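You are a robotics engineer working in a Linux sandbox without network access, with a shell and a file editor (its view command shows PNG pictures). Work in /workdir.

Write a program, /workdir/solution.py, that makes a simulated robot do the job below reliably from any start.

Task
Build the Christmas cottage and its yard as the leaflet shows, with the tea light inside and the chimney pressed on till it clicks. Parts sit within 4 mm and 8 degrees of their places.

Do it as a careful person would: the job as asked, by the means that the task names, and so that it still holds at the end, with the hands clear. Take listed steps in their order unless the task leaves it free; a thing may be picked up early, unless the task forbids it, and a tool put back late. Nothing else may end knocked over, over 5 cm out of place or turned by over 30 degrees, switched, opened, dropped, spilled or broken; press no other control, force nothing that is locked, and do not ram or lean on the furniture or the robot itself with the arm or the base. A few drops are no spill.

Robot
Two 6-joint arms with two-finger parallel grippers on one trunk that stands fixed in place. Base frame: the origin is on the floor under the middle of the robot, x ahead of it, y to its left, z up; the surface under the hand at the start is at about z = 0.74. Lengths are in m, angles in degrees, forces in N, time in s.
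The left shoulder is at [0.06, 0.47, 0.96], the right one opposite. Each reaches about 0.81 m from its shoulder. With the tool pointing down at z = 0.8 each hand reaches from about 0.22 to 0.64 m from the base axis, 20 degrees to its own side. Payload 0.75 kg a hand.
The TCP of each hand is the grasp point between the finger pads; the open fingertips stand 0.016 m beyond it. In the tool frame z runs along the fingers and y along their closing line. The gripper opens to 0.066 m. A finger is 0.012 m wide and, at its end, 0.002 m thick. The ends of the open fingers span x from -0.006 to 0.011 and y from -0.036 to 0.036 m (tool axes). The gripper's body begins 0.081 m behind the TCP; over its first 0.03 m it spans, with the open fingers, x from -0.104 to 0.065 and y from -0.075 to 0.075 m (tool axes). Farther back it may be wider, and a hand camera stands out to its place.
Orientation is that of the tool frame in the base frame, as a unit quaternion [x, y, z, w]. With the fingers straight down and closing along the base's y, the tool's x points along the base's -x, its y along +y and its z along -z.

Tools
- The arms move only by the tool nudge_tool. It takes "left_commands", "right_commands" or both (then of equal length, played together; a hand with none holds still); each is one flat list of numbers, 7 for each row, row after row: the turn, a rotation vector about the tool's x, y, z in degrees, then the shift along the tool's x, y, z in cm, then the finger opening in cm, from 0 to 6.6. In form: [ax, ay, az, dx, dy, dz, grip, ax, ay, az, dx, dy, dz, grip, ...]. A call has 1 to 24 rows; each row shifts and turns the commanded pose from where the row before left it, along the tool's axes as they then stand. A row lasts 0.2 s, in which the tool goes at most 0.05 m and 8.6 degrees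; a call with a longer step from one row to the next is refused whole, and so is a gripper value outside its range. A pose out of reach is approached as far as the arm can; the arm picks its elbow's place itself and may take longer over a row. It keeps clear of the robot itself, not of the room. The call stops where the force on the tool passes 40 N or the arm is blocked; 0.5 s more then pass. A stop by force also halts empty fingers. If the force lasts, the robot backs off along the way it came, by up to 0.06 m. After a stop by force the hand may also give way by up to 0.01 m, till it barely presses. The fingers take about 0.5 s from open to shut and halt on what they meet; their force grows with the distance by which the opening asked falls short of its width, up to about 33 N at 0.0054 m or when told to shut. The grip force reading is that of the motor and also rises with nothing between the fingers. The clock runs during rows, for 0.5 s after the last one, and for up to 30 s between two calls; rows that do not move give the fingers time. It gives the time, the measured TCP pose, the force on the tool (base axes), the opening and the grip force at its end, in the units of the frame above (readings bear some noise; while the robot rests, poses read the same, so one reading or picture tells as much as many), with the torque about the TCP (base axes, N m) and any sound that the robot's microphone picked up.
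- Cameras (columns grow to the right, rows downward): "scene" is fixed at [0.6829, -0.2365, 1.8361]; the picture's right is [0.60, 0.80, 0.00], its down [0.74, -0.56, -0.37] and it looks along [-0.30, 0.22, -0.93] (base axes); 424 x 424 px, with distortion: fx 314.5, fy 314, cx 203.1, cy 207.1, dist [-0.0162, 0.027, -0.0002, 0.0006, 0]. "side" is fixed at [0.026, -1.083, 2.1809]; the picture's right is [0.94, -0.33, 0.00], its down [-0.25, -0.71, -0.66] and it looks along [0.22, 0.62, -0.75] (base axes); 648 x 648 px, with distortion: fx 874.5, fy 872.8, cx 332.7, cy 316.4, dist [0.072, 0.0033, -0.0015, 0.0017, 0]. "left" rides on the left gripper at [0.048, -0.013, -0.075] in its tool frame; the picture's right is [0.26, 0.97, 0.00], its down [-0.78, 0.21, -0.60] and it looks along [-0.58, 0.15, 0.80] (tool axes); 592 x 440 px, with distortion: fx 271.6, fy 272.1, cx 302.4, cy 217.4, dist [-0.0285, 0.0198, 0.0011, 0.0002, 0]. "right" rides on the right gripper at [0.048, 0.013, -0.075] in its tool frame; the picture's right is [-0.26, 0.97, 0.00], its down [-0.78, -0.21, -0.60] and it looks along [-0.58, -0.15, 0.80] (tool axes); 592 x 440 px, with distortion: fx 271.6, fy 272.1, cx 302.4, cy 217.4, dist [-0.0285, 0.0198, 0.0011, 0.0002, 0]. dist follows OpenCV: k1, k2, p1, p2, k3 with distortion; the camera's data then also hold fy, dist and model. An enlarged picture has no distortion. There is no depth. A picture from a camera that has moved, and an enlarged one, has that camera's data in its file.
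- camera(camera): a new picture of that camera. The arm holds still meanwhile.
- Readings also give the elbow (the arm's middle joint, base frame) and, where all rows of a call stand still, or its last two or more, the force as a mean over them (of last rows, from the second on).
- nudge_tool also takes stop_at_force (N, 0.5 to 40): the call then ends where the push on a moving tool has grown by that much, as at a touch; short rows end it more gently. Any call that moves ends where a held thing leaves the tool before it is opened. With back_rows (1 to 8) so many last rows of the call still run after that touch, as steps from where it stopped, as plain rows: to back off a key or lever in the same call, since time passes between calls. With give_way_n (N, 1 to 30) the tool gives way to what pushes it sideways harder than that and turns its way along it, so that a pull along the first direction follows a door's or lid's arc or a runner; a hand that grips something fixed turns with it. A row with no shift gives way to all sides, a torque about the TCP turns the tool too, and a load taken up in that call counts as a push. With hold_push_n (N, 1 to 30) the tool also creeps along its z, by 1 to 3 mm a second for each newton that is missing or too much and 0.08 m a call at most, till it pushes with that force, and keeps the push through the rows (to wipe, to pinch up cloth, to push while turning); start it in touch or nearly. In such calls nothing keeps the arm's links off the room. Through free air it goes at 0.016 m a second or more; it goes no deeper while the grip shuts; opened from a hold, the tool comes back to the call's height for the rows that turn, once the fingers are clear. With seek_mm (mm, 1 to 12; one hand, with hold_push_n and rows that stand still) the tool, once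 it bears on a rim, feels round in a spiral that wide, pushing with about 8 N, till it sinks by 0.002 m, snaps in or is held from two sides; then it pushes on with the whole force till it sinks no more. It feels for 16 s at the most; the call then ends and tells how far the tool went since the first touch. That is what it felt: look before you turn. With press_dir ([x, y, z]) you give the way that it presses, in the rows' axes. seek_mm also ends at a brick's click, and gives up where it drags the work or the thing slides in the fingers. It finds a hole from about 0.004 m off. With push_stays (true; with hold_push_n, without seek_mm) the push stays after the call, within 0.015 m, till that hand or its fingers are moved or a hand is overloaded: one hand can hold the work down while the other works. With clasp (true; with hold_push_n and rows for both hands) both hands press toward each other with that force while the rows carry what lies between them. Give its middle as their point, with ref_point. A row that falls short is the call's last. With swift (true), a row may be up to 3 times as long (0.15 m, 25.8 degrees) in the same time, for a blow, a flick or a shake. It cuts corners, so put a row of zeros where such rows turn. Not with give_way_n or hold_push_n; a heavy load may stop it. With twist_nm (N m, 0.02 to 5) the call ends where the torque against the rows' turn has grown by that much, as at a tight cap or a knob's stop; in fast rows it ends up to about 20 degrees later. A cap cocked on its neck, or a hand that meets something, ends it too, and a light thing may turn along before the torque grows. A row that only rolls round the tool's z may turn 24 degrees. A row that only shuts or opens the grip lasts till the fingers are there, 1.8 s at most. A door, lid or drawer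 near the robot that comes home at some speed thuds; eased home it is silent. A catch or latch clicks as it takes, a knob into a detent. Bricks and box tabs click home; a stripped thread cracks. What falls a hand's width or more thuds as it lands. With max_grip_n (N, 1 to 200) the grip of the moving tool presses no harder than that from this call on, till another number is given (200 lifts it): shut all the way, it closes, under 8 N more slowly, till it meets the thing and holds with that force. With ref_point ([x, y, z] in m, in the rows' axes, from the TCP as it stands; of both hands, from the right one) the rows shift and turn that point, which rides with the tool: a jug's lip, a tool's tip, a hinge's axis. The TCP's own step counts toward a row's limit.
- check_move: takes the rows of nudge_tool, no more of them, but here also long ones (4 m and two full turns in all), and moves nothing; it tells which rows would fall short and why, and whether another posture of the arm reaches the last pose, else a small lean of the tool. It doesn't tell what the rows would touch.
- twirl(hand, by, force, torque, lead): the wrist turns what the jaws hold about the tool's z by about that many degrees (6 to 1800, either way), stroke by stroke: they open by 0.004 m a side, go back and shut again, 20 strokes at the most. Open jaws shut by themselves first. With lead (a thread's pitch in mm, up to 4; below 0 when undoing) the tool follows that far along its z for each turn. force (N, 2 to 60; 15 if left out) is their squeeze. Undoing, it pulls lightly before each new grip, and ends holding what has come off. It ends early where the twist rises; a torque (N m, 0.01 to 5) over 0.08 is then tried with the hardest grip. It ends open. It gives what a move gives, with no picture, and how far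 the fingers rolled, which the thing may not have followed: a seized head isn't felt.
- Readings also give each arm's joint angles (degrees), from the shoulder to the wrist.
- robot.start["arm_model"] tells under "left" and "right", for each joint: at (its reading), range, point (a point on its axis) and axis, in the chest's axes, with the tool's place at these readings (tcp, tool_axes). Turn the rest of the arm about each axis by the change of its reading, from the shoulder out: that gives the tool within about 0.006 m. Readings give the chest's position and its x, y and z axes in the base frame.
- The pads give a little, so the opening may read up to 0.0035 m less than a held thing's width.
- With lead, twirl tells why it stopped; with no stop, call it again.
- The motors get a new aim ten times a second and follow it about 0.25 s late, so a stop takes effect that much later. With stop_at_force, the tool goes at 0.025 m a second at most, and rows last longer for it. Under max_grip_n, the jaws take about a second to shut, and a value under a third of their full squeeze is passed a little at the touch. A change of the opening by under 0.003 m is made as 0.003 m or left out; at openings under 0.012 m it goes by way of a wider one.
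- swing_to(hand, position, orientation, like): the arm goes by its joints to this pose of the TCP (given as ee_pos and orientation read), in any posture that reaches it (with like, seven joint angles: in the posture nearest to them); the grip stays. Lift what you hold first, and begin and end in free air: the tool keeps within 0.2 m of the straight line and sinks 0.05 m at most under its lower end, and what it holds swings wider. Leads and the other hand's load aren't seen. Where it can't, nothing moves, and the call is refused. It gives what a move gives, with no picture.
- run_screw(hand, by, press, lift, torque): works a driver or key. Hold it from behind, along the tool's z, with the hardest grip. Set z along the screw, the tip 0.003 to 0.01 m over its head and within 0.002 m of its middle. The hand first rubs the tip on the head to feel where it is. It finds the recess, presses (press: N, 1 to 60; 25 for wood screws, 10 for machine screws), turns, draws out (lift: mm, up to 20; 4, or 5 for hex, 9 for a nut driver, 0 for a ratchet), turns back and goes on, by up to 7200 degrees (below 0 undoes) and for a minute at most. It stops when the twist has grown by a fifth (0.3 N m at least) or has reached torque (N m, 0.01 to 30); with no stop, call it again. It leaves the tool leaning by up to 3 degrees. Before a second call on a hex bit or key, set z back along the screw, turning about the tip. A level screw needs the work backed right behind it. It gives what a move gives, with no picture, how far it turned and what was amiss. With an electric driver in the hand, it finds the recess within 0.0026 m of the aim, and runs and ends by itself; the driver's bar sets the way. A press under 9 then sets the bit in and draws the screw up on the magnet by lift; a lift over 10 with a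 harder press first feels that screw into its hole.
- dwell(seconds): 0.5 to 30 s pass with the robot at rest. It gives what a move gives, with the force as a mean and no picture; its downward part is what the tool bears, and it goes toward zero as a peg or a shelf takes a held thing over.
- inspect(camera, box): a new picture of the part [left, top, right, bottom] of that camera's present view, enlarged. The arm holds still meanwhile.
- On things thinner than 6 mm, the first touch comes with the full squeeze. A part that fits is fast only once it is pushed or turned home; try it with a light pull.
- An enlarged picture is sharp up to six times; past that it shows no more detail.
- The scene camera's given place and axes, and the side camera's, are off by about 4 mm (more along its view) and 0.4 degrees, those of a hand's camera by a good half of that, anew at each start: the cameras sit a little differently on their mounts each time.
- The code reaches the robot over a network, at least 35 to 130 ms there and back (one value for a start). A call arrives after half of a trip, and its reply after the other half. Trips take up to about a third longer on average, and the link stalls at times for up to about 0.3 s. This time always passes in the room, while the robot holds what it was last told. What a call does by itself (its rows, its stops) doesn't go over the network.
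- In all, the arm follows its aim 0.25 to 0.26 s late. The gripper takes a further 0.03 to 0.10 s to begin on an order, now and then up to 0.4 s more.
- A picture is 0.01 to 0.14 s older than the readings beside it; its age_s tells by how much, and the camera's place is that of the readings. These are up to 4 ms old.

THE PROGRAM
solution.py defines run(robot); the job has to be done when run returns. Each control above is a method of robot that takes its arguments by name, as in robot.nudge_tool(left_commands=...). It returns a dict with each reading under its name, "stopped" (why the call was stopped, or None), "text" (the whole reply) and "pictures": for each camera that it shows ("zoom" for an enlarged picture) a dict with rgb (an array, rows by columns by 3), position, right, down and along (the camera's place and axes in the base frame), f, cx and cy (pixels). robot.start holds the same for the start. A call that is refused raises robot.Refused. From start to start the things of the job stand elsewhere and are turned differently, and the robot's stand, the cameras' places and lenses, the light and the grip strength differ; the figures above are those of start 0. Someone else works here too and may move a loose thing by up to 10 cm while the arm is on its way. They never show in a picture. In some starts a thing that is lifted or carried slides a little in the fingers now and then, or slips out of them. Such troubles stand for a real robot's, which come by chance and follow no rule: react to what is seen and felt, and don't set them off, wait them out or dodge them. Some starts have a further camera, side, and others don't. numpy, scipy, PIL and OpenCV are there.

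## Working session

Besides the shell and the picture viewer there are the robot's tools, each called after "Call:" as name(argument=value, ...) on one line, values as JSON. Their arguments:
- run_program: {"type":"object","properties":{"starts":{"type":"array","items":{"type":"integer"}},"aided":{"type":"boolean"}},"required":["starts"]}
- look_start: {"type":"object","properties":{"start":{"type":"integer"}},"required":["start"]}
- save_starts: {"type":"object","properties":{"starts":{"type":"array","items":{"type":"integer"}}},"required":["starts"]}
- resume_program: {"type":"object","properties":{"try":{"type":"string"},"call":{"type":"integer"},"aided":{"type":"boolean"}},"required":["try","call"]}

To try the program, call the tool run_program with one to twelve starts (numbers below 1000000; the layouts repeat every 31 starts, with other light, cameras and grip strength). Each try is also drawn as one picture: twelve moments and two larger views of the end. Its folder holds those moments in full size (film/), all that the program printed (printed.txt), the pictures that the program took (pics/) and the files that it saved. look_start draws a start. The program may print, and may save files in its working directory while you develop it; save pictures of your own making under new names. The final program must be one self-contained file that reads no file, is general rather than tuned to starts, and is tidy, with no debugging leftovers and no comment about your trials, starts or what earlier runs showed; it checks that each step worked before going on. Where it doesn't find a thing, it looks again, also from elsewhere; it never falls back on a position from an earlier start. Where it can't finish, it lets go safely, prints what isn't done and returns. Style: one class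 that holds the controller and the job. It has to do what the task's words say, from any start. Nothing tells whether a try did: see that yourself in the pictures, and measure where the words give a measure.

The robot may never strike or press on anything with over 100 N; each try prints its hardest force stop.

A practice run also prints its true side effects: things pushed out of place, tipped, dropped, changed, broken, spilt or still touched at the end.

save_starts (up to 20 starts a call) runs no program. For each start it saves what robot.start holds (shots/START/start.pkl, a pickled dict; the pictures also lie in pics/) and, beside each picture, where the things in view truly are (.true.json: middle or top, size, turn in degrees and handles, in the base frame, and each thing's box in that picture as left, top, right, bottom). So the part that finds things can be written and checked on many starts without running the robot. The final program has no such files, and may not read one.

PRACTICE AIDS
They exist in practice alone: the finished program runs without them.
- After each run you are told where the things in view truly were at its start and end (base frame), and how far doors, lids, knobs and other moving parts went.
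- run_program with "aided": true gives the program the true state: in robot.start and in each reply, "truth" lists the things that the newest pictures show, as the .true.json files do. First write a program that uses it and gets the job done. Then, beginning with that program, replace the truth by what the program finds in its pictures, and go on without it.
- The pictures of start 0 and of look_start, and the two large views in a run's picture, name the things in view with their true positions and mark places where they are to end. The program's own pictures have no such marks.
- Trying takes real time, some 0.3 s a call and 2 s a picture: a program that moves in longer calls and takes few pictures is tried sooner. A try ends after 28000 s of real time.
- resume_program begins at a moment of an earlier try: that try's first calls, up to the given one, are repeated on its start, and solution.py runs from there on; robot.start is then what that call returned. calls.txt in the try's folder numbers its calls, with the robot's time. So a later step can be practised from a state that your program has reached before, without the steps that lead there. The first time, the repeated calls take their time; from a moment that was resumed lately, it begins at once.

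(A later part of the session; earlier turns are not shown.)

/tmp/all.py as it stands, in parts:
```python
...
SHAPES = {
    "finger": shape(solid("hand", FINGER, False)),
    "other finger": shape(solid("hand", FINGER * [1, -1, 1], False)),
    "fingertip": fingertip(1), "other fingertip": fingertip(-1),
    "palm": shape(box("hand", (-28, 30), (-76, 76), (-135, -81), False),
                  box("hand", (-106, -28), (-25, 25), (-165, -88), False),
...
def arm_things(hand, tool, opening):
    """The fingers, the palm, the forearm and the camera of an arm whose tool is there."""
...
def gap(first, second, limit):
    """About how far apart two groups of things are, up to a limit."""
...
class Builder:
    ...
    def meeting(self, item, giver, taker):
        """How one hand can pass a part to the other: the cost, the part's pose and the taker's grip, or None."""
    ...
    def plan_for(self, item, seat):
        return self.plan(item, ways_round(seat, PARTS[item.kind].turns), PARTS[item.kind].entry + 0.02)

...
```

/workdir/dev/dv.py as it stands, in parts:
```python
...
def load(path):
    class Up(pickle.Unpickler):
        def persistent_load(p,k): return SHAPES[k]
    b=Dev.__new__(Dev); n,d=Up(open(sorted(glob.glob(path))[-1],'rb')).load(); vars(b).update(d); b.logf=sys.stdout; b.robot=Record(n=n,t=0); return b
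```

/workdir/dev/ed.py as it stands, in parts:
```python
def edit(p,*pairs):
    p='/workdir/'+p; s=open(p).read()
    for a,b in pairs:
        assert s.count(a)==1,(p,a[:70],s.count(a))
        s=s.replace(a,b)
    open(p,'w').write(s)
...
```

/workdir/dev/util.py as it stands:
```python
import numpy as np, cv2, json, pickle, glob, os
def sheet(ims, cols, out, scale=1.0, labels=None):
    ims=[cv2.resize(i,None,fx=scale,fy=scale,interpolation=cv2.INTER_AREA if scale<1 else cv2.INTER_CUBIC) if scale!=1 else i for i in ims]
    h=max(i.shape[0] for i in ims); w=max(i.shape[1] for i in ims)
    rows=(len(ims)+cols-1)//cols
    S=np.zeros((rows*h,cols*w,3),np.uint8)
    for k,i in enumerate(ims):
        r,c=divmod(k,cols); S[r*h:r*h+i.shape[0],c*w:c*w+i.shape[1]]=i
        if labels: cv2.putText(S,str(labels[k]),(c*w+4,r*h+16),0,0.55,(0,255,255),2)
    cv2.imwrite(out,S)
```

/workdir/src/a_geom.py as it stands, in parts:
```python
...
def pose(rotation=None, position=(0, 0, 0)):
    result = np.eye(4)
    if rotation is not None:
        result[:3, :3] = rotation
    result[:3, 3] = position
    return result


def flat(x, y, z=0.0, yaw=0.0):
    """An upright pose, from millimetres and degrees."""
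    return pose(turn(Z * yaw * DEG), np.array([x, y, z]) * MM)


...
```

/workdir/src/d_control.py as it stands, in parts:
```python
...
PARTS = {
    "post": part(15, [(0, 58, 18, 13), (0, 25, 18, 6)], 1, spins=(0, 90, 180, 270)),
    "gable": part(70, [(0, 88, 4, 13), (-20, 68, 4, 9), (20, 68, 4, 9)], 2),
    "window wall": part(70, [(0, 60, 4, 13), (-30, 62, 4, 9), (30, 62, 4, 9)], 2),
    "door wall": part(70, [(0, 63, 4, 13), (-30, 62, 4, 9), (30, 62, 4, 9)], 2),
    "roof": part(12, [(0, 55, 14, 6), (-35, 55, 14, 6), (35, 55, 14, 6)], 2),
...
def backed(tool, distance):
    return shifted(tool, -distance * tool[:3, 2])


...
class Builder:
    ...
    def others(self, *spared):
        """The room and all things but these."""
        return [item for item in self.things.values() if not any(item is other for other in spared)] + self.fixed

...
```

```bash
cd /workdir && cat src/g_handle.py
```

```text
    # ------------------------------------------------------------ handling a part

    def confirm(self, arms, focus, close=None):
        """Looks, and gives up the step if a thing of the focus is not where it should be."""
        for name in self.look(arms, focus, close):
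            if not self.things[name].holder:
                self.things[name].sure = False
            raise Trouble(f"the {name} is not where it was expected")

    def close_on(self, arm, item, grip):
        """Shuts the fingers on a part, which they centre between them."""
        middle = pose(None, PADS)
        off = twist_between(middle, inverse(arm.tool) @ item.pose @ grip.pose @ middle) * [1, 0, 1, 0, 1, 0]
        self.set_grip(arm, 0)
        self.log("closed", item.name, arm.opening * 1e3, grip.width * 1e3, off * U)
        if not max(grip.width - 0.009, 0.0012) < arm.opening < grip.width + 0.006:
            self.set_grip(arm, grip.opening)
            return False
        if item.holder:
            item.holder.load = None
        item.hold, item.holder, item.grip, item.parent = twisted(middle, off) @ inverse(grip.pose @ middle), arm, grip, None
        arm.load, item.done = item, False
        self.clicked &= item.kind != "chimney"
        self.refresh()
        self.rebind(item, self.slopes(None, 0 * Z), spread_of(0.2, 0.5))
        self.unsettle(item, 1.2)
        return True

    def take(self, item, link):
        arm, grip, parent = link.arm, link.grip, item.parent
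        within = inverse(item.pose) @ link.frame @ grip.pose
        grip = altered(grip, pose=within, opening=link.opening)
        arm.grip = grip.opening
        self.travel(arm, shifted(item.pose @ within, 0.045 * Z), room=[item.pose @ within])
        self.confirm([arm], [parent, item] if parent else [item], skin_of(item))
        self.move(arm, shifted(item.pose @ within, 0.016 * Z), pace=0.015)
        self.move(arm, shifted(item.pose @ within, 0.006 * Z), pace=0.01)
        self.move(arm, item.pose @ within, pace=0.006)
        self.settle(arm, item.pose @ within, 1.8 * MM, 2)
        if not self.close_on(arm, item, grip):
            item.sure = False
            raise Trouble(f"the fingers missed the {item.name}")
        self.move(arm, shifted(arm.tool, 0.02 * Z), pace=0.008, rest=0, free=False)
        housed = parent is self.things["base"]
        self.move(arm, shifted(arm.tool, max(0.025, housed * PARTS[item.kind].entry) * Z), pace=0.015, rest=2)
        if parent:
            self.unsettle(parent, 0.5)

    def hand_over(self, item, meeting):
        """Passes the held part to the other hand."""
        giver, taker, opening = item.holder, self.partner(item.holder), item.grip.opening
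        self.travel(giver, meeting.frame @ inverse(item.hold))
        taker.grip = meeting.grip.opening
        self.travel(taker, backed(item.pose @ meeting.grip.pose, 0.06), alone=True)
        self.unsettle(item, 2)
        self.confirm([giver, taker], [item], skin_of(item))
        self.move(taker, backed(item.pose @ meeting.grip.pose, 0.025), pace=0.015)
        self.look([taker], [item])
        self.move(taker, backed(item.pose @ meeting.grip.pose, 0.008), pace=0.01)
        self.move(taker, item.pose @ meeting.grip.pose, pace=0.006)
        self.settle(taker, item.pose @ meeting.grip.pose, 1.5 * MM, 3)
        passed = self.close_on(taker, item, meeting.grip)
        if passed:
            self.set_grip(giver, opening)
        leaving = giver if passed else taker
        self.move(leaving, backed(leaving.tool, 0.06), pace=0.015, rest=2)
        if not passed:
            raise Trouble(f"the other hand missed the {item.name}")
        self.confirm([giver, taker], [item], skin_of(item))

    def fit_in(self, item, parent, link):
        """Sets the held part into its seat and lets it go. The other hand watches."""
        arm, helper, entry = item.holder, self.partner(item.holder), PARTS[item.kind].entry
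        spot, base = inverse(parent.pose) @ link.frame, self.things["base"]
        support = base if parent.name == "roof" else parent
        feet = item.shape.skin[item.shape.skin[:, 2] < item.shape.skin[:, 2].min() + MM]

        def over(height, aside=0 * Z):
            return shifted(parent.pose @ spot, height * Z + aside) @ inverse(item.hold)

        def error():
            return twist_between(parent.pose @ spot, item.pose)

        def entered():
            heights = (carry(item.pose, feet) - carry(parent.pose @ spot, feet))[:, 2]
            return error()[2] < max(entry - 0.0035, 0.0025) and (item.kind in FLAT_FOOTED or heights.max() < entry - 0.002)

        def look(close=False, size=0):
            mouth = carry(shifted(parent.pose @ spot, entry * Z), item.shape.skin[item.shape.skin[:, 2] < 0.02])
            self.unsettle(support, min(size, 0.7))
            self.unsettle(item, size)
            self.confirm(watchers, [support, item], np.vstack([mouth, skin_of(item)]) if close else None)

        self.travel(arm, over(entry + 0.03), room=[over(0)])
        busy = [piece for height in (0, entry + 0.03) for piece in arm_things(arm.hand, over(height), link.opening)]
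        views = self.viewpoints(helper, [moved(item, shifted(link.frame, height * Z)) for height in (entry, 0)],
                                link.frame[:3, 3] + (entry + feet[0, 2]) * Z, 0.2, over(0)[:3, 1], busy)
        watchers = [helper, arm] if self.watch_from(views, alone=True) else [arm]
        look(size=2)
        link = self.easiest(arm, item, [parent.pose @ spot], self.held_grip(item), entry + 0.01)
        if not link:
            raise Trouble(f"the {item.name} sits badly in the fingers")
        drift = 0 * Z
        for attempt in range(16):
            aside = turn(Z * 2.4 * attempt) @ X * 0.8 * MM * (attempt > 7) - drift
            self.move(arm, over(entry + 0.013), pace=0.01, rest=2)
            if attempt % 4 == 0:
                look(close=True)
            for height in (0.008, 0.003):
                self.move(arm, over(entry + height, aside), pace=0.005)
            self.log("hover", error() * U)
            self.move(arm, over(entry - 0.0015, aside), pace=0.003, free=False)
            self.log("touch", error() * U)
            drift += 0.25 * error()[:3] * [1, 1, 0]
            self.press(arm, arm.aim, 4.5)
            self.log("press", error() * U)
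            sunk = entered()
            if sunk and np.ptp(feet[:, 0]) > 0.05:
                look(size=1.5)
                self.log("level", error() * U)
            if entered() and self.lower(arm, over, error, look):
                break
            self.move(arm, shifted(arm.tool, (entry + 0.02 - error()[2]) * Z), pace=0.008, rest=0, free=False)
            if sunk or attempt % 4 == 1:
                look(size=1)
        else:
            raise Trouble(f"the {item.name} doesn't go in")
        self.let_go(arm, link.opening, parent)
        self.unsettle(support, 1)
        self.confirm(watchers, [support, item], skin_of(item))
        self.log("RESULT", item.name, error() * U)

    def lower(self, arm, over, error, look):
        """Lowers a part that has begun to go in; tells whether it got down to its seat."""
        jams, enough = 0, (0.0015, 0.004, 0.005) if PARTS[arm.load.kind].round else (0.0015, 0.002, 0.0025)
        while jams < 3:
            height = error()[2] - 0.012 if error()[2] > 0.016 else -0.002 - 0.0015 * jams
            self.move(arm, over(height), pace=0.006, free=False)
            self.log("lower", height * 1e3, error() * U)
            if height < 0 or error()[2] > height + 0.004:
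                look(size=0.7)
                self.log("lowered", error() * U)
                if error()[2] < enough[jams]:
                    return True
                if norm(error()[3:]) > 5 * DEG and not PARTS[arm.load.kind].round:
                    break
                jams += 1
        return False

    def press_home(self, item):
        """Presses the chimney down with the shut fingers, ever harder, till it is heard to click."""
        top = item.shape.skin[:, 2].max()
        grips = [Record(pose=grip_pose(Z * (top + 0.006), 0, 0, tilt), width=0, opening=0.006) for tilt in (0, 15, -15, 30, -30, 45, -45)]
        links = [self.easiest(arm, item, ways_round(item.pose, 24), grip, 0.04) for arm in self.arms.values() for grip in grips]
        if not any(links):
            raise Trouble(f"the {item.name} can't be pressed")
        link = min(filter(None, links), key=lambda link: link.cost - 6 * (link.frame @ link.grip.pose)[2, 2] ** 2)
        arm, within = link.arm, inverse(item.pose) @ link.frame @ link.grip.pose
        arm.grip = 0.04
        self.travel(arm, shifted(item.pose @ within, 0.035 * Z), room=[item.pose @ within])
        self.confirm([arm], [self.things["base"], item], skin_of(item))
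        arm.grip = 0.004
        for height in (0.01, 0, -0.007):
            self.move(arm, shifted(item.pose @ within, height * Z), pace=0.006, free=height >= 0)
        start = arm.aim
        for force in (6, 12, 18, 24, 30, 36):
            reply = self.press(arm, start, force)
            self.log("home", force, (inverse(item.pose) @ arm.tool @ inverse(within))[:3, 3] * 1e3, reply[arm.hand + "_ft_force"])
            if self.clicked or reply["stopped"] or carry(arm.tool, 0.017 * Z)[2] < item.pose[2, 3] + top - 0.01:
                break
        self.press(arm, start, 0)
        arm.grip = 0.04
        self.move(arm, shifted(item.pose @ within, 0.035 * Z), pace=0.012, rest=2, free=False)
        self.unsettle(item, 2)
        self.confirm([arm], [self.things["base"], item], skin_of(item))
        self.log("HOME", error := difference(item.kind, self.things["roof"].pose @ flat(0, 0, 60.5), item.pose) * U)

    def set_down(self, item, link):
        """Puts the held part down on level ground."""
        arm = item.holder
        self.travel(arm, shifted(link.frame, 0.04 * Z) @ inverse(item.hold), room=[link.frame @ inverse(item.hold)])
        self.unsettle(item, 2)
        self.look([arm], [item], skin_of(item))
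        for height in (0.012, -0.001):
            self.move(arm, shifted(link.frame, height * Z) @ inverse(item.hold), pace=0.006, free=height > 0)
        self.let_go(arm, link.opening)
        self.confirm([arm], [item], skin_of(item))

    def let_go(self, arm, opening, parent=None):
        """Opens the fingers and draws them up, clear of the part."""
        item = self.unload(arm, spread_of(1.5, 2), parent)
        self.set_grip(arm, opening)
        rise = skin_of(item)[:, 2].max() - carry(arm.tool, PADS)[2] + 0.025
        self.move(arm, shifted(arm.tool, min(rise, 0.04) * Z), pace=0.012, rest=2)
```

```bash
cd /workdir && cat src/h_job.py; cat dev/exp15.py; cat dev/devkit.py
```

```text
    # ------------------------------------------------------------ the job

    def seated(self, item, parent, spot):
        error = difference(item.kind, parent.pose @ spot, item.pose)
        return not item.holder and norm(error[:2]) < 3 * MM and abs(error[2]) < 3.5 * MM and norm(error[3:]) < 6 * DEG

    def plan_for(self, item, seat):
        return self.plan(item, ways_round(seat, PARTS[item.kind].turns), PARTS[item.kind].entry + 0.02)

    def plan_aside(self, item):
        """A plan that takes a part away from the base, to stand or lie there."""
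        for around in ([0.45, -0.5], [0.45, -0.3], [0.4, 0.4]):
            for place in islice(self.free_places(item, np.array(around), 0.04), 1):
                level, goals = skin_of(moved(item, place))[:, 2].min(), ways_round(place, 12) * (item.kind in FLAT_FOOTED)
                for yaw in range(0, 360, 30) if item.kind not in ("tea light", "roof") else ():
                    for frame in ways_round(flat(0, 0, 0, yaw) @ pose(turn(X * (104 if "tree" in item.kind else 92) * DEG)), 4):
                        lying = moved(item, frame)
                        goals.append(shifted(frame, np.r_[(place[:3, 3] - middle_of(lying))[:2], level - skin_of(lying)[:, 2].min()]))
                plan = self.plan(item, goals, 0.04, care=0.1)
                if plan:
                    return plan
        return None

    def bring(self, item, planner):
        """Gets a part into the hand that can take it to its goal, and gives the last link of the plan."""
        for _ in range(8):
            plan = planner()
            if not plan:
                raise Trouble(f"no grip takes the {item.name} to its place")
            if not item.holder:
                self.take(item, plan.start)
            elif plan.meeting:
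                self.hand_over(item, plan.meeting)
            elif plan.stopover:
                self.set_down(item, plan.end)
            else:
                return plan.end
        raise Trouble(f"the {item.name} doesn't get into a useful grip")

    def recover(self):
        """After some trouble: takes the hands up out of the work, and makes sure of the robot's command."""
        for arm in self.arms.values():
            if gap(self.bulk(arm, arm.tool), self.others(arm.load), 0.015) < 0.015 or not arm.synced:
                self.follow(arm, self.raised(arm, arm.tool, arm.tool[2, 3] + 0.05) or [arm.joints], 0.015, free=False)
            if not arm.synced:
                self.swing(arm, tool_at(arm.hand, arm.joints))

    def persist(self, step, *arguments):
        """Tries a step till it says that it is done; a board that has been lost is found again first."""
        reason = "it doesn't stay done"
        for attempt in range(TRIES):
            try:
                for board in map(self.things.get, BOARDS):
                    for index in range(len(OUTLOOKS)):
                        if not board.sure:
                            self.find_board(board, self.outlook(index))
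                if step(*arguments):
                    return
            except Trouble as trouble:
                reason = trouble
                self.log("TROUBLE", trouble)
                self.recover()
                for arm in self.arms.values():
                    self.spread[arm.slot, arm.slot] += 0.01 * attempt * ARM_SPREAD
        raise Trouble(reason)

    def build(self, name, parent, spot):
        """Does one step of the leaflet; tells whether the part is now in its place."""
        item, parent = self.things[name], self.things[parent]
        for piece in (parent, item):
            if not piece.sure:
                self.locate(piece)
        if not self.seated(item, parent, spot):
            if not self.plan_for(item, parent.pose @ spot):
                self.make_room(item, parent.pose @ spot)
            self.fit_in(item, parent, self.bring(item, lambda: self.plan_for(item, parent.pose @ spot)))
        if name == "chimney" and not self.clicked and self.seated(item, parent, spot):
            self.press_home(item)
        item.done = self.seated(item, parent, spot) and (name != "chimney" or self.clicked)
        if item.done:
            self.put(item, item.pose, SEATED, parent)
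        return item.done

    def lay_aside(self, item):
        """Puts a part out of the way."""
        if not item.sure:
            self.locate(item)
        self.log("ASIDE", item.name)
        self.set_down(item, self.bring(item, lambda: self.plan_aside(item)))
        return True

    def make_room(self, item, seat):
        """For a part that can't be taken to its seat: lays aside a neighbour that hinders it, or else the part itself."""
        for other in map(self.things.get, LOOSE + ("snowman", "lamp")):
            if not (item.holder or other is item or other.done) and gap([other], [item, moved(item, seat)], 0.09) < 0.09:
                frame, other.pose = other.pose, NOWHERE
                hinders, other.pose = self.plan_for(item, seat), frame
                if hinders:
                    return self.persist(self.lay_aside, other)
        return self.persist(self.lay_aside, item)

    def think_ahead(self):
        """Lays aside the loose parts that the cottage would put out of reach before their turn."""
        seats, built = {"base": self.things["base"].pose}, []
        for name, parent, spot in STEPS:
            item, seats[name] = self.things[name], seats[parent] @ spot
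            if name in LOOSE[1:] and gap([item], built, 0.12) < 0.12:
                room, self.fixed = self.fixed, self.fixed + built
                plan, self.fixed = self.plan_for(item, seats[name]), room
                if not plan or plan.start.cost > 5:
                    with suppress(Trouble):
                        self.persist(self.lay_aside, item)
            built.append(thing(item.kind, seats[name]))

    def in_the_way(self, shift, items):
        """Those of these things that the base would come too near, were it slid by that much."""
        base = self.things["base"]
        swept = [moved(base, shifted(base.pose, share * shift)) for share in (1, 0.75, 0.5, 0.25)]
        return (item for item in items if gap(swept, [item], 0.012) < np.clip(gap([base], [item], 0.012) - 2 * MM, -5 * MM, 0.01))

    def best_shift(self, names):
        """The shift that takes the base past these things, as near as can be to where both hands reach all of it."""
        base, table = self.things["base"], self.fixed[0].shape.solids[0]
        near = table.low[0] - 0.02 + base.pose[0, 3] - skin_of(base)[:, 0].min()
        ideal = np.array([max(near, 0.375), 0.04, base.pose[2, 3]]) - base.pose[:3, 3]
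        shifts = sorted(ideal + lattice((0.01 * X, 20), (0.01 * Y, 12)), key=lambda shift: norm((shift - ideal) * [1.5, 1, 1]))
        return next((shift for shift in shifts
                     if shift[0] >= ideal[0] and not any(self.in_the_way(shift, map(self.things.get, names)))), 0 * Z)

    def clear_way(self):
        """Lays aside the loose parts that would keep the base from being slid."""
        shift = self.best_shift(BOARDS[1:])
        if norm(shift - self.best_shift(BOARDS[1:] + LOOSE)) > 0.025:
            for item in list(self.in_the_way(shift, map(self.things.get, LOOSE))):
                self.persist(self.lay_aside, item)

    def draw_base(self):
        """Slides the base by its ring toward where both hands reach all of it; tells whether it was there already."""
        base, shift = self.things["base"], self.best_shift(BOARDS[1:] + LOOSE)
        self.log("drag", base.pose[:3, 3], shift)
        if norm(shift) < 0.025:
            return True
        ring = base.pose @ flat(0, 35)
        choices = [(self.strain(arm, tool) + self.strain(arm, shifted(tool, shift)) + ((tilt - 15) / 25) ** 2, arm, tool)
                   for arm in self.arms.values() for spin in range(0, 360, 15) for tilt in (0, 15, 30, 45)
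                   for tool in [ring @ grip_pose(Z * 5 * MM * np.sin(tilt * DEG), 0, spin, tilt)]]
        cost, arm, tool = next((choice for choice in sorted(choices, key=lambda choice: choice[0]) if all(
            gap(arm_things(choice[1].hand, shifted(choice[2], share * shift), WIDE), self.others(base, self.fixed[0]), 0.01) >= 0.01
            for share in (0, 0.5, 1))), (np.inf, None, None))
        if cost == np.inf:
            return True
        within, arm.grip = inverse(base.pose) @ tool, WIDE
        self.travel(arm, shifted(tool, 0.05 * Z), room=[tool, shifted(tool, shift)])
        self.confirm([arm], [base])
        self.move(arm, shifted(base.pose @ within, 0.015 * Z), pace=0.015)
        self.move(arm, shifted(base.pose @ within, 0.005 * Z), pace=0.01)
        self.move(arm, shifted(base.pose @ within, -0.001 * Z), pace=0.005, free=False)
        self.set_grip(arm, 0)
        for item in map(self.things.get, LOOSE):
            item.sure &= gap([base], [item], 0.012) >= 0.012
        start = arm.tool
        self.log("ring", arm.opening * 1e3)
        if arm.opening > 0.04:
            self.move(arm, shifted(start, shift + 0.008 * unit(shift)), pace=0.01, free=False)
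            self.relocate(base, shifted(base.pose, (arm.tool - start)[:3, 3] * [1, 1, 0]), ROUGHLY)
        self.set_grip(arm, WIDE)
        self.move(arm, shifted(arm.tool, 0.08 * Z), rest=2)
        self.confirm([arm], [base])
        return False


    def review(self):
        """Looks the whole work over from both sides, and notes which parts don't show in their places."""
        base, shares = self.things["base"], {}
        parts = self.family(base)[1:]
        for arm in self.arms.values():
            if self.watch_from(self.viewpoints(arm, self.family(base), base.pose[:3, 3] + 0.03 * Z, 0.3, elevation=50)):
                for item in parts:
                    self.unsettle(item, 1)
                for name, share in self.observe(self.enlarge(self.shoot(arm.hand), skin_of(base)), self.family(base)).items():
                    shares[name] = max(share, shares.get(name, 0))
        for name, parent, spot in STEPS:
            item = self.things[name]
            self.log("REVIEW", name, shares.get(name, -1.0), difference(item.kind, self.things[parent].pose @ spot, item.pose) * U)
            item.sure = shares.get(name, 1) > 0.4
            item.done = item.sure and self.seated(item, self.things[parent], spot)
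        return True

    def assemble(self):
        self.survey()
        self.log("SURVEYED")
        for item in map(self.things.get, LOOSE[1:]):
            with suppress(Trouble):
                self.locate(item)
        with suppress(Trouble):
            self.clear_way()
        self.persist(self.draw_base)
        self.think_ahead()
        for _ in range(2):
            for step in self.left_to_do():
                self.persist(self.build, *step)
            self.persist(self.review)

    def left_to_do(self):
        return [step for step in STEPS if step[0] not in self.things or not self.things[step[0]].done]

    def finish(self):
        """Puts down what the hands still hold, and takes them clear."""
        for arm in self.arms.values():
            with suppress(Trouble):
                if arm.load:
                    self.persist(self.lay_aside, arm.load)
        for arm in self.arms.values():
            with suppress(Trouble):
                self.travel(arm, self.rest_pose(arm))

    def work(self):
        try:
            self.assemble()
        except (Trouble, self.robot.Refused) as trouble:
            print(f"Stopped: {trouble}.")
        self.finish()
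        missing = [name for name, _, _ in self.left_to_do()]
        print(f"Not in place: {', '.join(missing)}." if missing else "The cottage and its yard are built.")
def body(b):
    b.survey(); b.save('survey')
    for item in map(b.things.get, LOOSE[1:]):
        b.current=item.name
        try: b.locate(item)
        except Trouble as t: b.log('NOT FOUND',t)
    b.save('located')
    try: b.clear_way()
    except Trouble as t: b.log('NOT CLEARED',t)
    b.persist(b.draw_base); b.save('drag'); b.think_ahead()
    for name,parent,spot in [STEPS[i] for i in ORDER]:
        b.current=name; b.log('=====',name,'%.0fs real'%(time.time()-b.t0))
        try:
            b.persist(b.build,name,parent,spot); b.save(name)
        except Trouble as t:
            b.log('GAVE UP',name,t); b.save('fail'+name)
            for a in b.arms.values():
                if a.load: b.persist(b.lay_aside,a.load)
    if len(ORDER)==18: b.persist(b.review)
    b.finish()
ORDER=list(range(18))
import pickle,time,os,traceback
np.set_printoptions(precision=2,suppress=True,linewidth=200)
U=np.array([1e3]*3+[1/DEG]*3)
def draw(view,things,targets=None,scale=1,spacing=3):
    im=cv2.resize(np.clip(view.rgb[...,::-1],0,255).astype(np.uint8),None,fx=scale,fy=scale,interpolation=cv2.INTER_CUBIC)
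    e=outline(view,things,targets or things,spacing)
    if not len(e.points): return im
    off,sure=find_edges(view,e,2.5)
    for p,o,s in zip(project(view,e.points),off,sure):
        c=(0,255,0) if s>0.1 and abs(o)<1.6 else (255,0,255)
        q=np.round((p+0.5)*scale-0.5).astype(int); im[max(q[1],0):q[1]+1+(scale>1),max(q[0],0):q[0]+1+(scale>1)]=c
    return im
class Counted:
    def __init__(s,robot): s.r=robot; s.start=robot.start; s.Refused=robot.Refused; s.n=0; s.truth={}; s.t=0; s.last=robot.start
    def __getattr__(s,name):
        f=getattr(s.r,name)
        def call(**k):
            s.n+=1; r=f(**k); s.t=r.get('time_s',s.t); s.last=r; return r
        return call
class Dev(Builder):
    def __init__(s,robot):
        s.logf=open('log.txt','w'); s.moves=[]; s.k=0; s.t0=time.time(); s.keep=True
        if {'left','right'}<=set(robot.start.get('pictures') or ()): super().__init__(Counted(robot))
        else: s.robot=Counted(robot)
    def log(s,*a):
        print('[%d %.0fs]'%(s.robot.n,s.robot.t),*[('%.2f'%x if isinstance(x,float) else x) for x in a],file=s.logf,flush=True)
    def note(s,t): s.notes=getattr(s,'notes',[])+[t]
    def send(s,arm,aims,rest=0,**o):
        before=(arm.aim.copy(),arm.joints.copy()); r=super().send(arm,aims,rest,**o)
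        s.moves.append((arm.hand,before,aims,arm.aim.copy(),arm.joints.copy(),o,r['stopped']))
        return r
    def read(s,r):
        extra=[l for l in r['text'].split('\n') if not l.startswith(('time_s','left_','right_','chest','head pan','left joints','right joints','stops so far'))]
        if s.robot.n and extra: s.log('  reply',extra,*([r['left_ft_force'],r['right_ft_force']] if r['stopped'] else []))
        return super().read(r)
    def hand_over(s,item,meeting):
        super().hand_over(item,meeting); s.log('passed',item.name)
    def fit(s,shot,targets,others=None):
        r=super().fit(shot,targets,others); s.lastfit=(r,targets); return r
    def observe(s,shot,targets,others=None):
        got=super().observe(shot,targets,others); r,T=s.lastfit; d=r.change.reshape(-1,6)*U
        s.log('  see#%d'%s.k,shot.camera[0],'sur %.1f'%np.sqrt(r.change@np.linalg.solve(r.expected,r.change)),' '.join('%s%s:%d/%d(%.1f)'%('' if got.get(t.name,0)>=.55 else '~',t.name[:4]+t.name[-1]*t.name[-1].isdigit(),f,n,norm(x[:3])) for t,f,n,x in zip(T,r.found,r.seen,d) if n>=12 and (t.holder or t.name in BOARDS or t.name==getattr(s,'current','') or f<.55*n)),
              ' '.join('!%s:%.2f'%(t.name,got[t.name]) for t in targets if not any(t is u for u in T) and t.name in got))
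        if s.keep:
            s.aimed(shot); os.makedirs('see',exist_ok=True)
            cv2.imwrite('see/%03d.jpg'%s.k,np.hstack([draw(v,others+targets if others else s.others(),targets)[:min(u.size[1] for u in shot.views)] for v in shot.views]),[1,90])
            if len(shot.views)>1 and shot.arm:
                v=shot.views[-1]; s.dump('see/%03d.pkl'%s.k,Record(view=Record(**{**vars(v),'rgb':cv2.imencode('.jpg',v.rgb.astype(np.uint8),[1,96])[1]}),things={n:moved(t,t.pose) for n,t in s.things.items()},fixed=s.fixed,held=[t.name for t in s.things.values() if t.holder]))
        s.k+=1
        return got
    def plan(s,item,*a,**k):
        t=time.process_time(); p=super().plan(item,*a,**k); tl=lambda g:'%d/r%d'%(np.degrees(np.arctan2(-g.pose[2,0],-g.pose[2,2])),g.rank)
        s.log('PLAN',item.name,'%.1fs'%(time.process_time()-t),*(('start',p.start.arm.hand,tl(p.start.grip),float(p.start.cost),'end',p.end.arm.hand,tl(p.end.grip),float(p.end.cost),'meet %s %.1f'%(tl(p.meeting.grip),p.meeting.cost) if p.meeting else 'STOP %s'%(p.end.frame[:3,3]*1e3).round() if p.stopover else '','= %.1f'%p.cost) if p else ('none',)))
        return p
    def pinpoint(s,item):
        before=item.pose; shots=super().pinpoint(item); s.aimed(shots[-1]); os.makedirs('see',exist_ok=True)
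        cv2.imwrite('see/pin%03d.jpg'%s.k,np.hstack([draw(h.views[-1],s.others(),[item])[:424] for h in shots]),[1,90])
        s.log('PIN#%d'%s.k,item.name,item.sure,middle_of(item)*1e3,'tilt %.0f'%np.degrees(np.arccos(item.pose[2,2].clip(-1,1))),*getattr(s,'notes',[])); s.notes=[]
        s.pin=(item.name,before,shots); s.save('pin'); del s.pin; s.k+=1
        return shots
    def dump(s,path,obj):
        class P(pickle.Pickler):
            def persistent_id(p,o): return next((k for k,v in SHAPES.items() if v is o),None) if isinstance(o,Record) and hasattr(o,'solids') else None
        with open(path,'wb') as f: P(f).dump(obj)
    def save(s,name):
        s.dump('cp_%s_%d.pkl'%(name.replace(' ',''),s.robot.n),(s.robot.n,{k:v for k,v in vars(s).items() if k not in('robot','logf')}))
    def restore(s,path):
        class Up(pickle.Unpickler):
            def persistent_load(p,k): return SHAPES[k]
        n,d=Up(open(path,'rb')).load(); d.pop('t0'); vars(s).update(d); s.robot.n=n
def truths(reply):
    t=reply.get('truth') or []
    return t['things'] if isinstance(t,dict) else t
def run(robot):
    b=Dev(robot)
    try: body(b)
    except Exception: traceback.print_exc(file=b.logf); print('EXC')
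    b.save('end')
```

```bash
cd /workdir && cat dev/t20.py; cat dev/pl.py; cat dev/dv.py; cat dev/lay.py; ls runs runs/023_start8 | head -80; df -h . | tail -1
```

```text
from pl import *
b=load('../runs/023_start8/cp_drag*'); it=b.things['chimney']
sup=b.fixed[:1]+[b.things[n] for n in BOARDS]
p=np.array([[.45,-.4,.74]]); print(ground(sup,p[:,None]+lattice((X,1),(Y,1))*it.shape.radius), b.fixed[0].shape.solids[0].low,b.fixed[0].shape.solids[0].high)
probe=[moved(it,pose(None,[.45,-.4,.744]))]; print(gap(probe,sup,.003),gap(probe,b.others(it,*sup),.04))
b=load('../runs/023_start8/cp_failpinktree*'); why(b,'pink tree','base',flat(-100,-20))
it=b.things['pink tree']; kind=PARTS[it.kind]; L,R=b.arms['left'],b.arms['right']
tl=lambda g:'%d/r%d'%(round(np.degrees(np.arctan2(-g.pose[2,0],-g.pose[2,2]))),g.rank)
T=[g for g in kind.grips if b.easiest(R,it,ways_round(it.pose,24),g,.04,12)]; S=[g for g in kind.grips if b.easiest(L,it,ways_round(b.things['base'].pose@flat(-100,-20),24),g,.03,12)]
print(*map(tl,T)); print(*map(tl,S))
from dv import *
def why(b,name,parent,spot):
    it=b.things[name]; kind=PARTS[it.kind]; seat=b.things[parent].pose@spot
    print(name,middle_of(it)*1e3,'axis',it.pose[:3,2],'seat',seat[:3,3]*1e3)
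    for arm in b.arms.values():
        for what,frames,rise in (('take',ways_round(it.pose,kind.turns if kind.round else 1),.04),('set',ways_round(seat,kind.turns),kind.entry+.02)):
            r=[(l.cost,np.degrees(np.arctan2(-g.pose[2,0],-g.pose[2,2])),g.rank) for g in kind.grips for l in [b.easiest(arm,it,frames,g,rise,12)] if l]
            print(' ',arm.hand,what,len(r),[('%.1f %d r%d'%x) for x in sorted(r)[:8]])
if __name__=='__main__':
    b=load(sys.argv[1]); 
    for n,p,s in STEPS:
        if n==sys.argv[2]: why(b,n,p,s)
import sys,glob,pickle,json,time; sys.path.insert(0,'/workdir/dev')
from util import sheet
_s=''.join(open(f).read() for f in sorted(glob.glob('/workdir/src/*.py')))+'\n'+open('/workdir/dev/devkit.py').read()
open('/tmp/all.py','w').write(_s); exec(compile(_s,'/tmp/all.py','exec'))
def load(path):
    class Up(pickle.Unpickler):
        def persistent_load(p,k): return SHAPES[k]
    b=Dev.__new__(Dev); n,d=Up(open(sorted(glob.glob(path))[-1],'rb')).load(); vars(b).update(d); b.logf=sys.stdout; b.robot=Record(n=n,t=0); return b
from dv import *
def truth(s):
    d={}
    for f in glob.glob(f'/workdir/shots/{s}/pics/*.true.json'):
        for t in json.load(open(f))['things']: d[(t['name'],tuple(t['centre']))]=t
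    return list(d.values())
if __name__=='__main__':
  ims=[]
  for s in range(16):
    im=np.full((330,620,3),255,np.uint8); P=lambda p:(int(310-p[1]*450),int(330-(p[0]-0.15)*450))
    def rect(F,w,h,c): cv2.polylines(im,[np.int32([P(q) for q in carry(F,np.array([[-w,-h,0],[w,-h,0],[w,h,0],[-w,h,0]])/2)])],True,c,1,cv2.LINE_AA)
    for h in SIDE:
        for r,c in((0.6,(200,200,200)),(0.7,(230,230,230))): cv2.circle(im,P(shoulder(h)),int(r*450),c,1)
    for t in truth(s):
        F=pose(turn(Z*t['yaw']*DEG),t['centre']); n=t['name']
        if 'base' in n: rect(F,.26,.204,(200,0,0)); rect(F@flat(0,35),.124,.092,(200,0,0)); cv2.line(im,P(F[:3,3]),P((F@flat(0,-100))[:3,3]),(200,0,0))
        elif 'tree' in n or 'tea' in n:
            c=(0,150,0) if 'green' in n else (200,150,255) if 'pink' in n else (0,0,200) if 'red' in n else (0,180,220)
            cv2.circle(im,P(F[:3,3]),8,c,-1 if t['tilt']<5 else 2); cv2.putText(im,'%d/%d'%(t['tilt'],t['foot_top_z'][0]*1000-740),(P(F[:3,3])[0]+9,P(F[:3,3])[1]+4),0,0.35,c)
        else: rect(F,*t['size'][:2],(0,0,0))
        if 'door' in n: rect(F@flat(65,50),.27,.28,(80,120,160))
    f=sorted([t for t in truth(s) if 'fence' in t['name']],key=lambda t:t['centre'][0])
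    if f: rect(pose(turn(Z*f[0]['yaw']*DEG),f[0]['centre'])@flat(-75,105),.27,.28,(80,120,160))
    ims.append(im)
  sheet(ims,3,'v/a.png',labels=range(16))
runs:
002_start0
003_start0
004_start0
005_start0
006_start0
007_start0
008_start0
009_start0
010_start0
011_start0
012_start2
013_start0
014_start0
014_start1
014_start10
014_start12
014_start14
014_start3
014_start4
014_start5
014_start8
014_start9
015_start14
015_start4
016_start0
017_start0
018_start0
019_start0
020_start0
021_start0
022_start0
023_start1
023_start4
023_start5
023_start8
023_start9
024_start6
024_start9

runs/023_start8:
calls.txt
cp_doorwall_468.pkl
cp_drag_74.pkl
cp_end_780.pkl
cp_failchimney_513.pkl
cp_failpinktree_543.pkl
cp_fence1_724.pkl
cp_fence2_770.pkl
cp_gable1_351.pkl
cp_gable2_387.pkl
cp_greentree_542.pkl
cp_lamp_673.pkl
cp_located_63.pkl
cp_pin_27.pkl
cp_pin_35.pkl
cp_pin_44.pkl
cp_pin_478.pkl
cp_pin_55.pkl
cp_pin_63.pkl
cp_post1_114.pkl
cp_post2_155.pkl
cp_post3_195.pkl
cp_post4_257.pkl
cp_redtree_601.pkl
cp_roof_513.pkl
cp_snowman_637.pkl
cp_survey_19.pkl
cp_tealight_313.pkl
cp_windowwall_429.pkl
film
film.png
log.txt
pics
printed.txt
see
solution.py
/dev/vda        252G  7.8G   74G  10% /
```

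```bash
cd /workdir && cat dev/ed.py && python - <<'E'
import sys; sys.path.insert(0,'dev')
from ed import *
edit('src/d_control.py',('''        return [item for item in self.things.values() if not any(item is other for other in spared)] + self.fixed''','''        return [item for item in [*self.things.values(), *self.fixed] if not any(item is other for other in spared)]'''))
E
grep -n "others(" src/*.py | head -40; cd dev; export OMP_NUM_THREADS=1 OPENBLAS_NUM_THREADS=1; python t20.py
```

```text
def edit(p,*pairs):
    p='/workdir/'+p; s=open(p).read()
    for a,b in pairs:
        assert s.count(a)==1,(p,a[:70],s.count(a))
        s=s.replace(a,b)
    open(p,'w').write(s)
def between(p,start,end,new):
    p='/workdir/'+p; s=open(p).read(); i=s.index(start); j=s.index(end,i+1) if end else len(s)
    open(p,'w').write(s[:i]+new+s[j:])
src/d_control.py:297:    def others(self, *spared):
src/d_control.py:303:        others, views = others or self.others(*targets), self.aimed(shot).views
src/e_plan.py:23:        return self.others(arm.load) + arm_things(other.hand, other.tool, other.opening)
src/e_plan.py:100:        others = self.others(*map(self.things.get, {item.name for item in items})) + list(busy)
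src/e_plan.py:131:        obstacles, best = self.others(item), None
src/e_plan.py:159:            if gap(probe, supports, 0.003) >= 0.003 and gap(probe, self.others(item, *supports), margin) >= margin:
src/e_plan.py:179:        best, obstacles = None, self.others(item)
src/f_find.py:30:            proof = evidence(self.aimed(shot).views[0], self.others())
src/f_find.py:47:        proofs = [evidence(view, self.others(*members)) for shot in shots for view in self.aimed(shot).views[1:] or shot.views]
src/f_find.py:150:            fit = align(views, self.others(item), [moved(item, option.pose)], spread, np.zeros(6), (16, 10, 6, 4))
src/h_job.py:43:            if gap(self.bulk(arm, arm.tool), self.others(arm.load), 0.015) < 0.015 or not arm.synced:
src/h_job.py:148:            gap(arm_things(choice[1].hand, shifted(choice[2], share * shift), WIDE), self.others(base, self.fixed[0]), 0.01) >= 0.01
[[0.74 0.74 0.74 0.74 0.74 0.74 0.74 0.74 0.74]] [ 0.22 -0.48  0.71] [1.2  0.71 0.74]
0.003 0.04
pink tree [ 529.3  -182.92  786.01] axis [-0.02  0.03  1.  ] seat [465.68 135.91 760.02]
  left take 0 []
  left set 31 ['0.0 10 r2', '0.1 20 r2', '0.1 20 r0', '0.1 -20 r2', '0.1 29 r0', '0.1 29 r2', '0.1 -29 r2', '0.1 29 r1']
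  right take 32 ['0.0 0 r0', '0.0 0 r1', '0.0 0 r2', '0.0 10 r1', '0.0 -10 r1', '0.0 -10 r0', '0.0 -10 r2', '0.0 10 r0']
  right set 0 []
10/r0 20/r0 30/r0 0/r0 -10/r0 45/r0 -20/r0 10/r1 20/r1 10/r2 20/r2 30/r1 0/r1 30/r2 0/r2 -10/r1 -10/r2 -30/r0 60/r0 45/r1 45/r2 -20/r1 -20/r2 -30/r1 60/r1 -30/r2 60/r2 -45/r0 -45/r1 -45/r2 75/r2 -60/r2
10/r0 20/r0 30/r0 -10/r0 45/r0 -20/r0 10/r1 20/r1 10/r2 20/r2 30/r1 30/r2 0/r2 -10/r1 -10/r2 -30/r0 60/r0 45/r1 45/r2 -20/r1 -20/r2 -30/r1 60/r1 -30/r2 60/r2 -45/r0 -45/r1 -45/r2 75/r2 -60/r0 -60/r2
```

```bash
cd /workdir/dev && export OMP_NUM_THREADS=1 OPENBLAS_NUM_THREADS=1; cat > t21.py <<'E'
from pl import *
b=load('../runs/023_start8/cp_failpinktree*')
it=b.things['pink tree']; kind=PARTS[it.kind]; L,R=b.arms['left'],b.arms['right']
print(it.shape is SHAPES['pink tree'], it.holder)
tl=lambda g:'%d/r%d'%(round(np.degrees(np.arctan2(-g.pose[2,0],-g.pose[2,2]))),g.rank)
G={tl(g):g for g in kind.grips}
for a,c in (('60/r1','60/r2'),('-45/r1','60/r2'),('60/r1','10/r2'),('75/r2','60/r1'),('60/r0','60/r2'),('45/r1','45/r2')):
    t=time.time(); m=b.meeting(it,Record(arm=R,grip=G[a]),Record(arm=L,grip=G[c])); print(a,c,m and m.cost,time.time()-t)
t=time.time(); p=b.plan_for(it,b.things['base'].pose@flat(-100,-20)); print(time.time()-t)
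E
python t21.py
```

```text
True None
60/r1 60/r2 None 0.0043141841888427734
-45/r1 60/r2 None 0.0029697418212890625
60/r1 10/r2 None 0.004468441009521484
75/r2 60/r1 None 0.009038448333740234
60/r0 60/r2 None 0.0029227733612060547
45/r1 45/r2 None 0.003323078155517578
[543 0s] PLAN pink tree 8.7s none
8.84773302078247
```

```bash
cd /workdir/dev && export OMP_NUM_THREADS=1 OPENBLAS_NUM_THREADS=1; cat > t21.py <<'E'
from pl import *
kind=PARTS['pink tree']
tl=lambda g:'%d/r%d'%(round(np.degrees(np.arctan2(-g.pose[2,0],-g.pose[2,2]))),g.rank)
G={tl(g):g for g in kind.grips}
def hand(h,grip,back,opening):
    p=arm_things(h,backed(grip,back),opening); return p[:3]+p[4:]
for a,c in (('60/r1','60/r2'),('-45/r1','60/r2'),('60/r1','10/r2')):
    for spin in range(0,360,30):
        first=G[a].pose; second=flat(0,0,0,spin)@G[c].pose
        print(a,c,spin,'%.2f'%(first[:3,2]@second[:3,2]),[round(1e3*gap(hand('right',first,0,G[a].width),hand('left',second,back,G[c].opening),.015),1) for back in (0,.015,.035)],[round(1e3*gap(hand('right',first,back,G[a].opening),hand('left',second,0,G[c].width),.015),1) for back in (0,.015,.035)])
E
python t21.py
```

```text
60/r1 60/r2 0 1.00 [np.float64(-12.0), np.float64(-8.6), np.float64(-13.4)] [np.float64(-8.6), np.float64(-9.1), np.float64(-9.7)]
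60/r1 60/r2 30 0.90 [np.float64(-2.3), np.float64(-5.3), np.float64(-5.3)] [np.float64(-5.9), np.float64(-10.5), np.float64(-1.6)]
60/r1 60/r2 60 0.63 [np.float64(-0.3), np.float64(-13.2), np.float64(-12.2)] [np.float64(-13.0), np.float64(-12.7), np.float64(-9.6)]
60/r1 60/r2 90 0.25 [np.float64(-9.1), np.float64(-7.0), np.float64(0.6)] [np.float64(-7.1), np.float64(-2.5), np.float64(4.1)]
60/r1 60/r2 120 -0.12 [np.float64(-5.4), np.float64(0.1), np.float64(11.6)] [np.float64(3.4), np.float64(7.3), np.float64(11.7)]
60/r1 60/r2 150 -0.40 [np.float64(-2.2), np.float64(8.0), 15.0] [np.float64(8.9), np.float64(11.7), np.float64(14.6)]
60/r1 60/r2 180 -0.50 [np.float64(1.6), np.float64(14.6), 15.0] [np.float64(13.8), 15.0, 15.0]
60/r1 60/r2 210 -0.40 [np.float64(-2.2), np.float64(8.0), 15.0] [np.float64(8.9), np.float64(11.7), np.float64(14.6)]
60/r1 60/r2 240 -0.13 [np.float64(-5.4), np.float64(0.1), np.float64(11.6)] [np.float64(3.4), np.float64(7.3), np.float64(11.7)]
60/r1 60/r2 270 0.25 [np.float64(-9.1), np.float64(-7.0), np.float64(0.6)] [np.float64(-7.1), np.float64(-2.5), np.float64(4.1)]
60/r1 60/r2 300 0.63 [np.float64(-12.6), np.float64(-13.2), np.float64(-12.2)] [np.float64(-13.0), np.float64(-12.7), np.float64(-9.6)]
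60/r1 60/r2 330 0.90 [np.float64(-0.8), np.float64(-0.9), np.float64(-0.9)] [np.float64(-12.9), np.float64(-9.4), np.float64(-3.2)]
-45/r1 60/r2 0 -0.26 [np.float64(-3.8), np.float64(10.8), 15.0] [np.float64(11.8), np.float64(12.7), np.float64(13.7)]
-45/r1 60/r2 30 -0.18 [np.float64(-5.5), np.float64(1.6), 15.0] [np.float64(6.0), np.float64(7.8), np.float64(11.7)]
-45/r1 60/r2 60 0.05 [np.float64(-6.9), np.float64(-6.4), np.float64(4.3)] [np.float64(-1.8), np.float64(1.1), np.float64(6.4)]
-45/r1 60/r2 90 0.35 [np.float64(-12.6), np.float64(-8.7), np.float64(-8.6)] [np.float64(-10.5), np.float64(-7.0), np.float64(-1.7)]
-45/r1 60/r2 120 0.66 [np.float64(-2.8), np.float64(-13.1), np.float64(-12.2)] [np.float64(-4.5), np.float64(-0.1), np.float64(-9.8)]
-45/r1 60/r2 150 0.88 [np.float64(-4.5), np.float64(-4.5), np.float64(-5.4)] [np.float64(-13.2), np.float64(-10.3), np.float64(-2.7)]
-45/r1 60/r2 180 0.97 [np.float64(-4.5), np.float64(-9.2), np.float64(-13.4)] [np.float64(-8.7), np.float64(-9.1), np.float64(-9.8)]
-45/r1 60/r2 210 0.88 [np.float64(-4.4), np.float64(-5.4), np.float64(-4.7)] [np.float64(-5.5), np.float64(-8.5), np.float64(-10.8)]
-45/r1 60/r2 240 0.66 [np.float64(-11.4), np.float64(-13.1), np.float64(-12.2)] [np.float64(-12.4), np.float64(-12.4), np.float64(-9.8)]
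-45/r1 60/r2 270 0.35 [np.float64(-12.6), np.float64(-8.7), np.float64(-8.6)] [np.float64(-10.5), np.float64(-7.0), np.float64(-1.7)]
-45/r1 60/r2 300 0.05 [np.float64(-6.9), np.float64(-6.4), np.float64(4.3)] [np.float64(-1.8), np.float64(1.1), np.float64(6.4)]
-45/r1 60/r2 330 -0.18 [np.float64(-5.5), np.float64(1.6), 15.0] [np.float64(6.0), np.float64(7.8), np.float64(11.7)]
60/r1 10/r2 0 0.64 [np.float64(-17.0), np.float64(-4.7), np.float64(-5.1)] [np.float64(-17.0), np.float64(-5.5), np.float64(-1.9)]
60/r1 10/r2 30 0.62 [np.float64(-1.0), np.float64(-17.8), np.float64(-15.2)] [np.float64(-10.2), np.float64(-1.1), np.float64(-1.1)]
60/r1 10/r2 60 0.57 [np.float64(-1.2), np.float64(-17.9), np.float64(-15.7)] [np.float64(-7.3), np.float64(-24.5), np.float64(-20.5)]
60/r1 10/r2 90 0.49 [np.float64(-0.0), np.float64(-11.2), np.float64(-11.5)] [np.float64(-24.5), np.float64(-15.2), np.float64(-10.4)]
60/r1 10/r2 120 0.42 [np.float64(-1.9), np.float64(-8.0), np.float64(-10.1)] [np.float64(-10.7), np.float64(-4.7), np.float64(0.5)]
60/r1 10/r2 150 0.36 [np.float64(-1.5), np.float64(-11.1), np.float64(2.3)] [np.float64(-19.5), np.float64(-14.5), np.float64(-6.9)]
60/r1 10/r2 180 0.34 [np.float64(-24.3), np.float64(-15.9), np.float64(2.6)] [np.float64(-24.3), np.float64(-24.3), np.float64(-17.1)]
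60/r1 10/r2 210 0.36 [np.float64(-1.5), np.float64(-11.2), np.float64(2.3)] [np.float64(-19.6), np.float64(-14.3), np.float64(-6.9)]
60/r1 10/r2 240 0.42 [np.float64(-1.9), np.float64(-8.0), np.float64(-10.1)] [np.float64(-10.0), np.float64(-4.0), np.float64(0.5)]
60/r1 10/r2 270 0.49 [np.float64(-0.0), np.float64(-11.2), np.float64(-11.5)] [np.float64(-24.0), np.float64(-15.2), np.float64(-10.4)]
60/r1 10/r2 300 0.57 [np.float64(-1.2), np.float64(-17.9), np.float64(-15.7)] [np.float64(-7.3), np.float64(-24.7), np.float64(-20.5)]
60/r1 10/r2 330 0.62 [np.float64(-1.0), np.float64(-17.8), np.float64(-15.2)] [np.float64(-10.2), np.float64(-1.4), np.float64(-1.4)]
```

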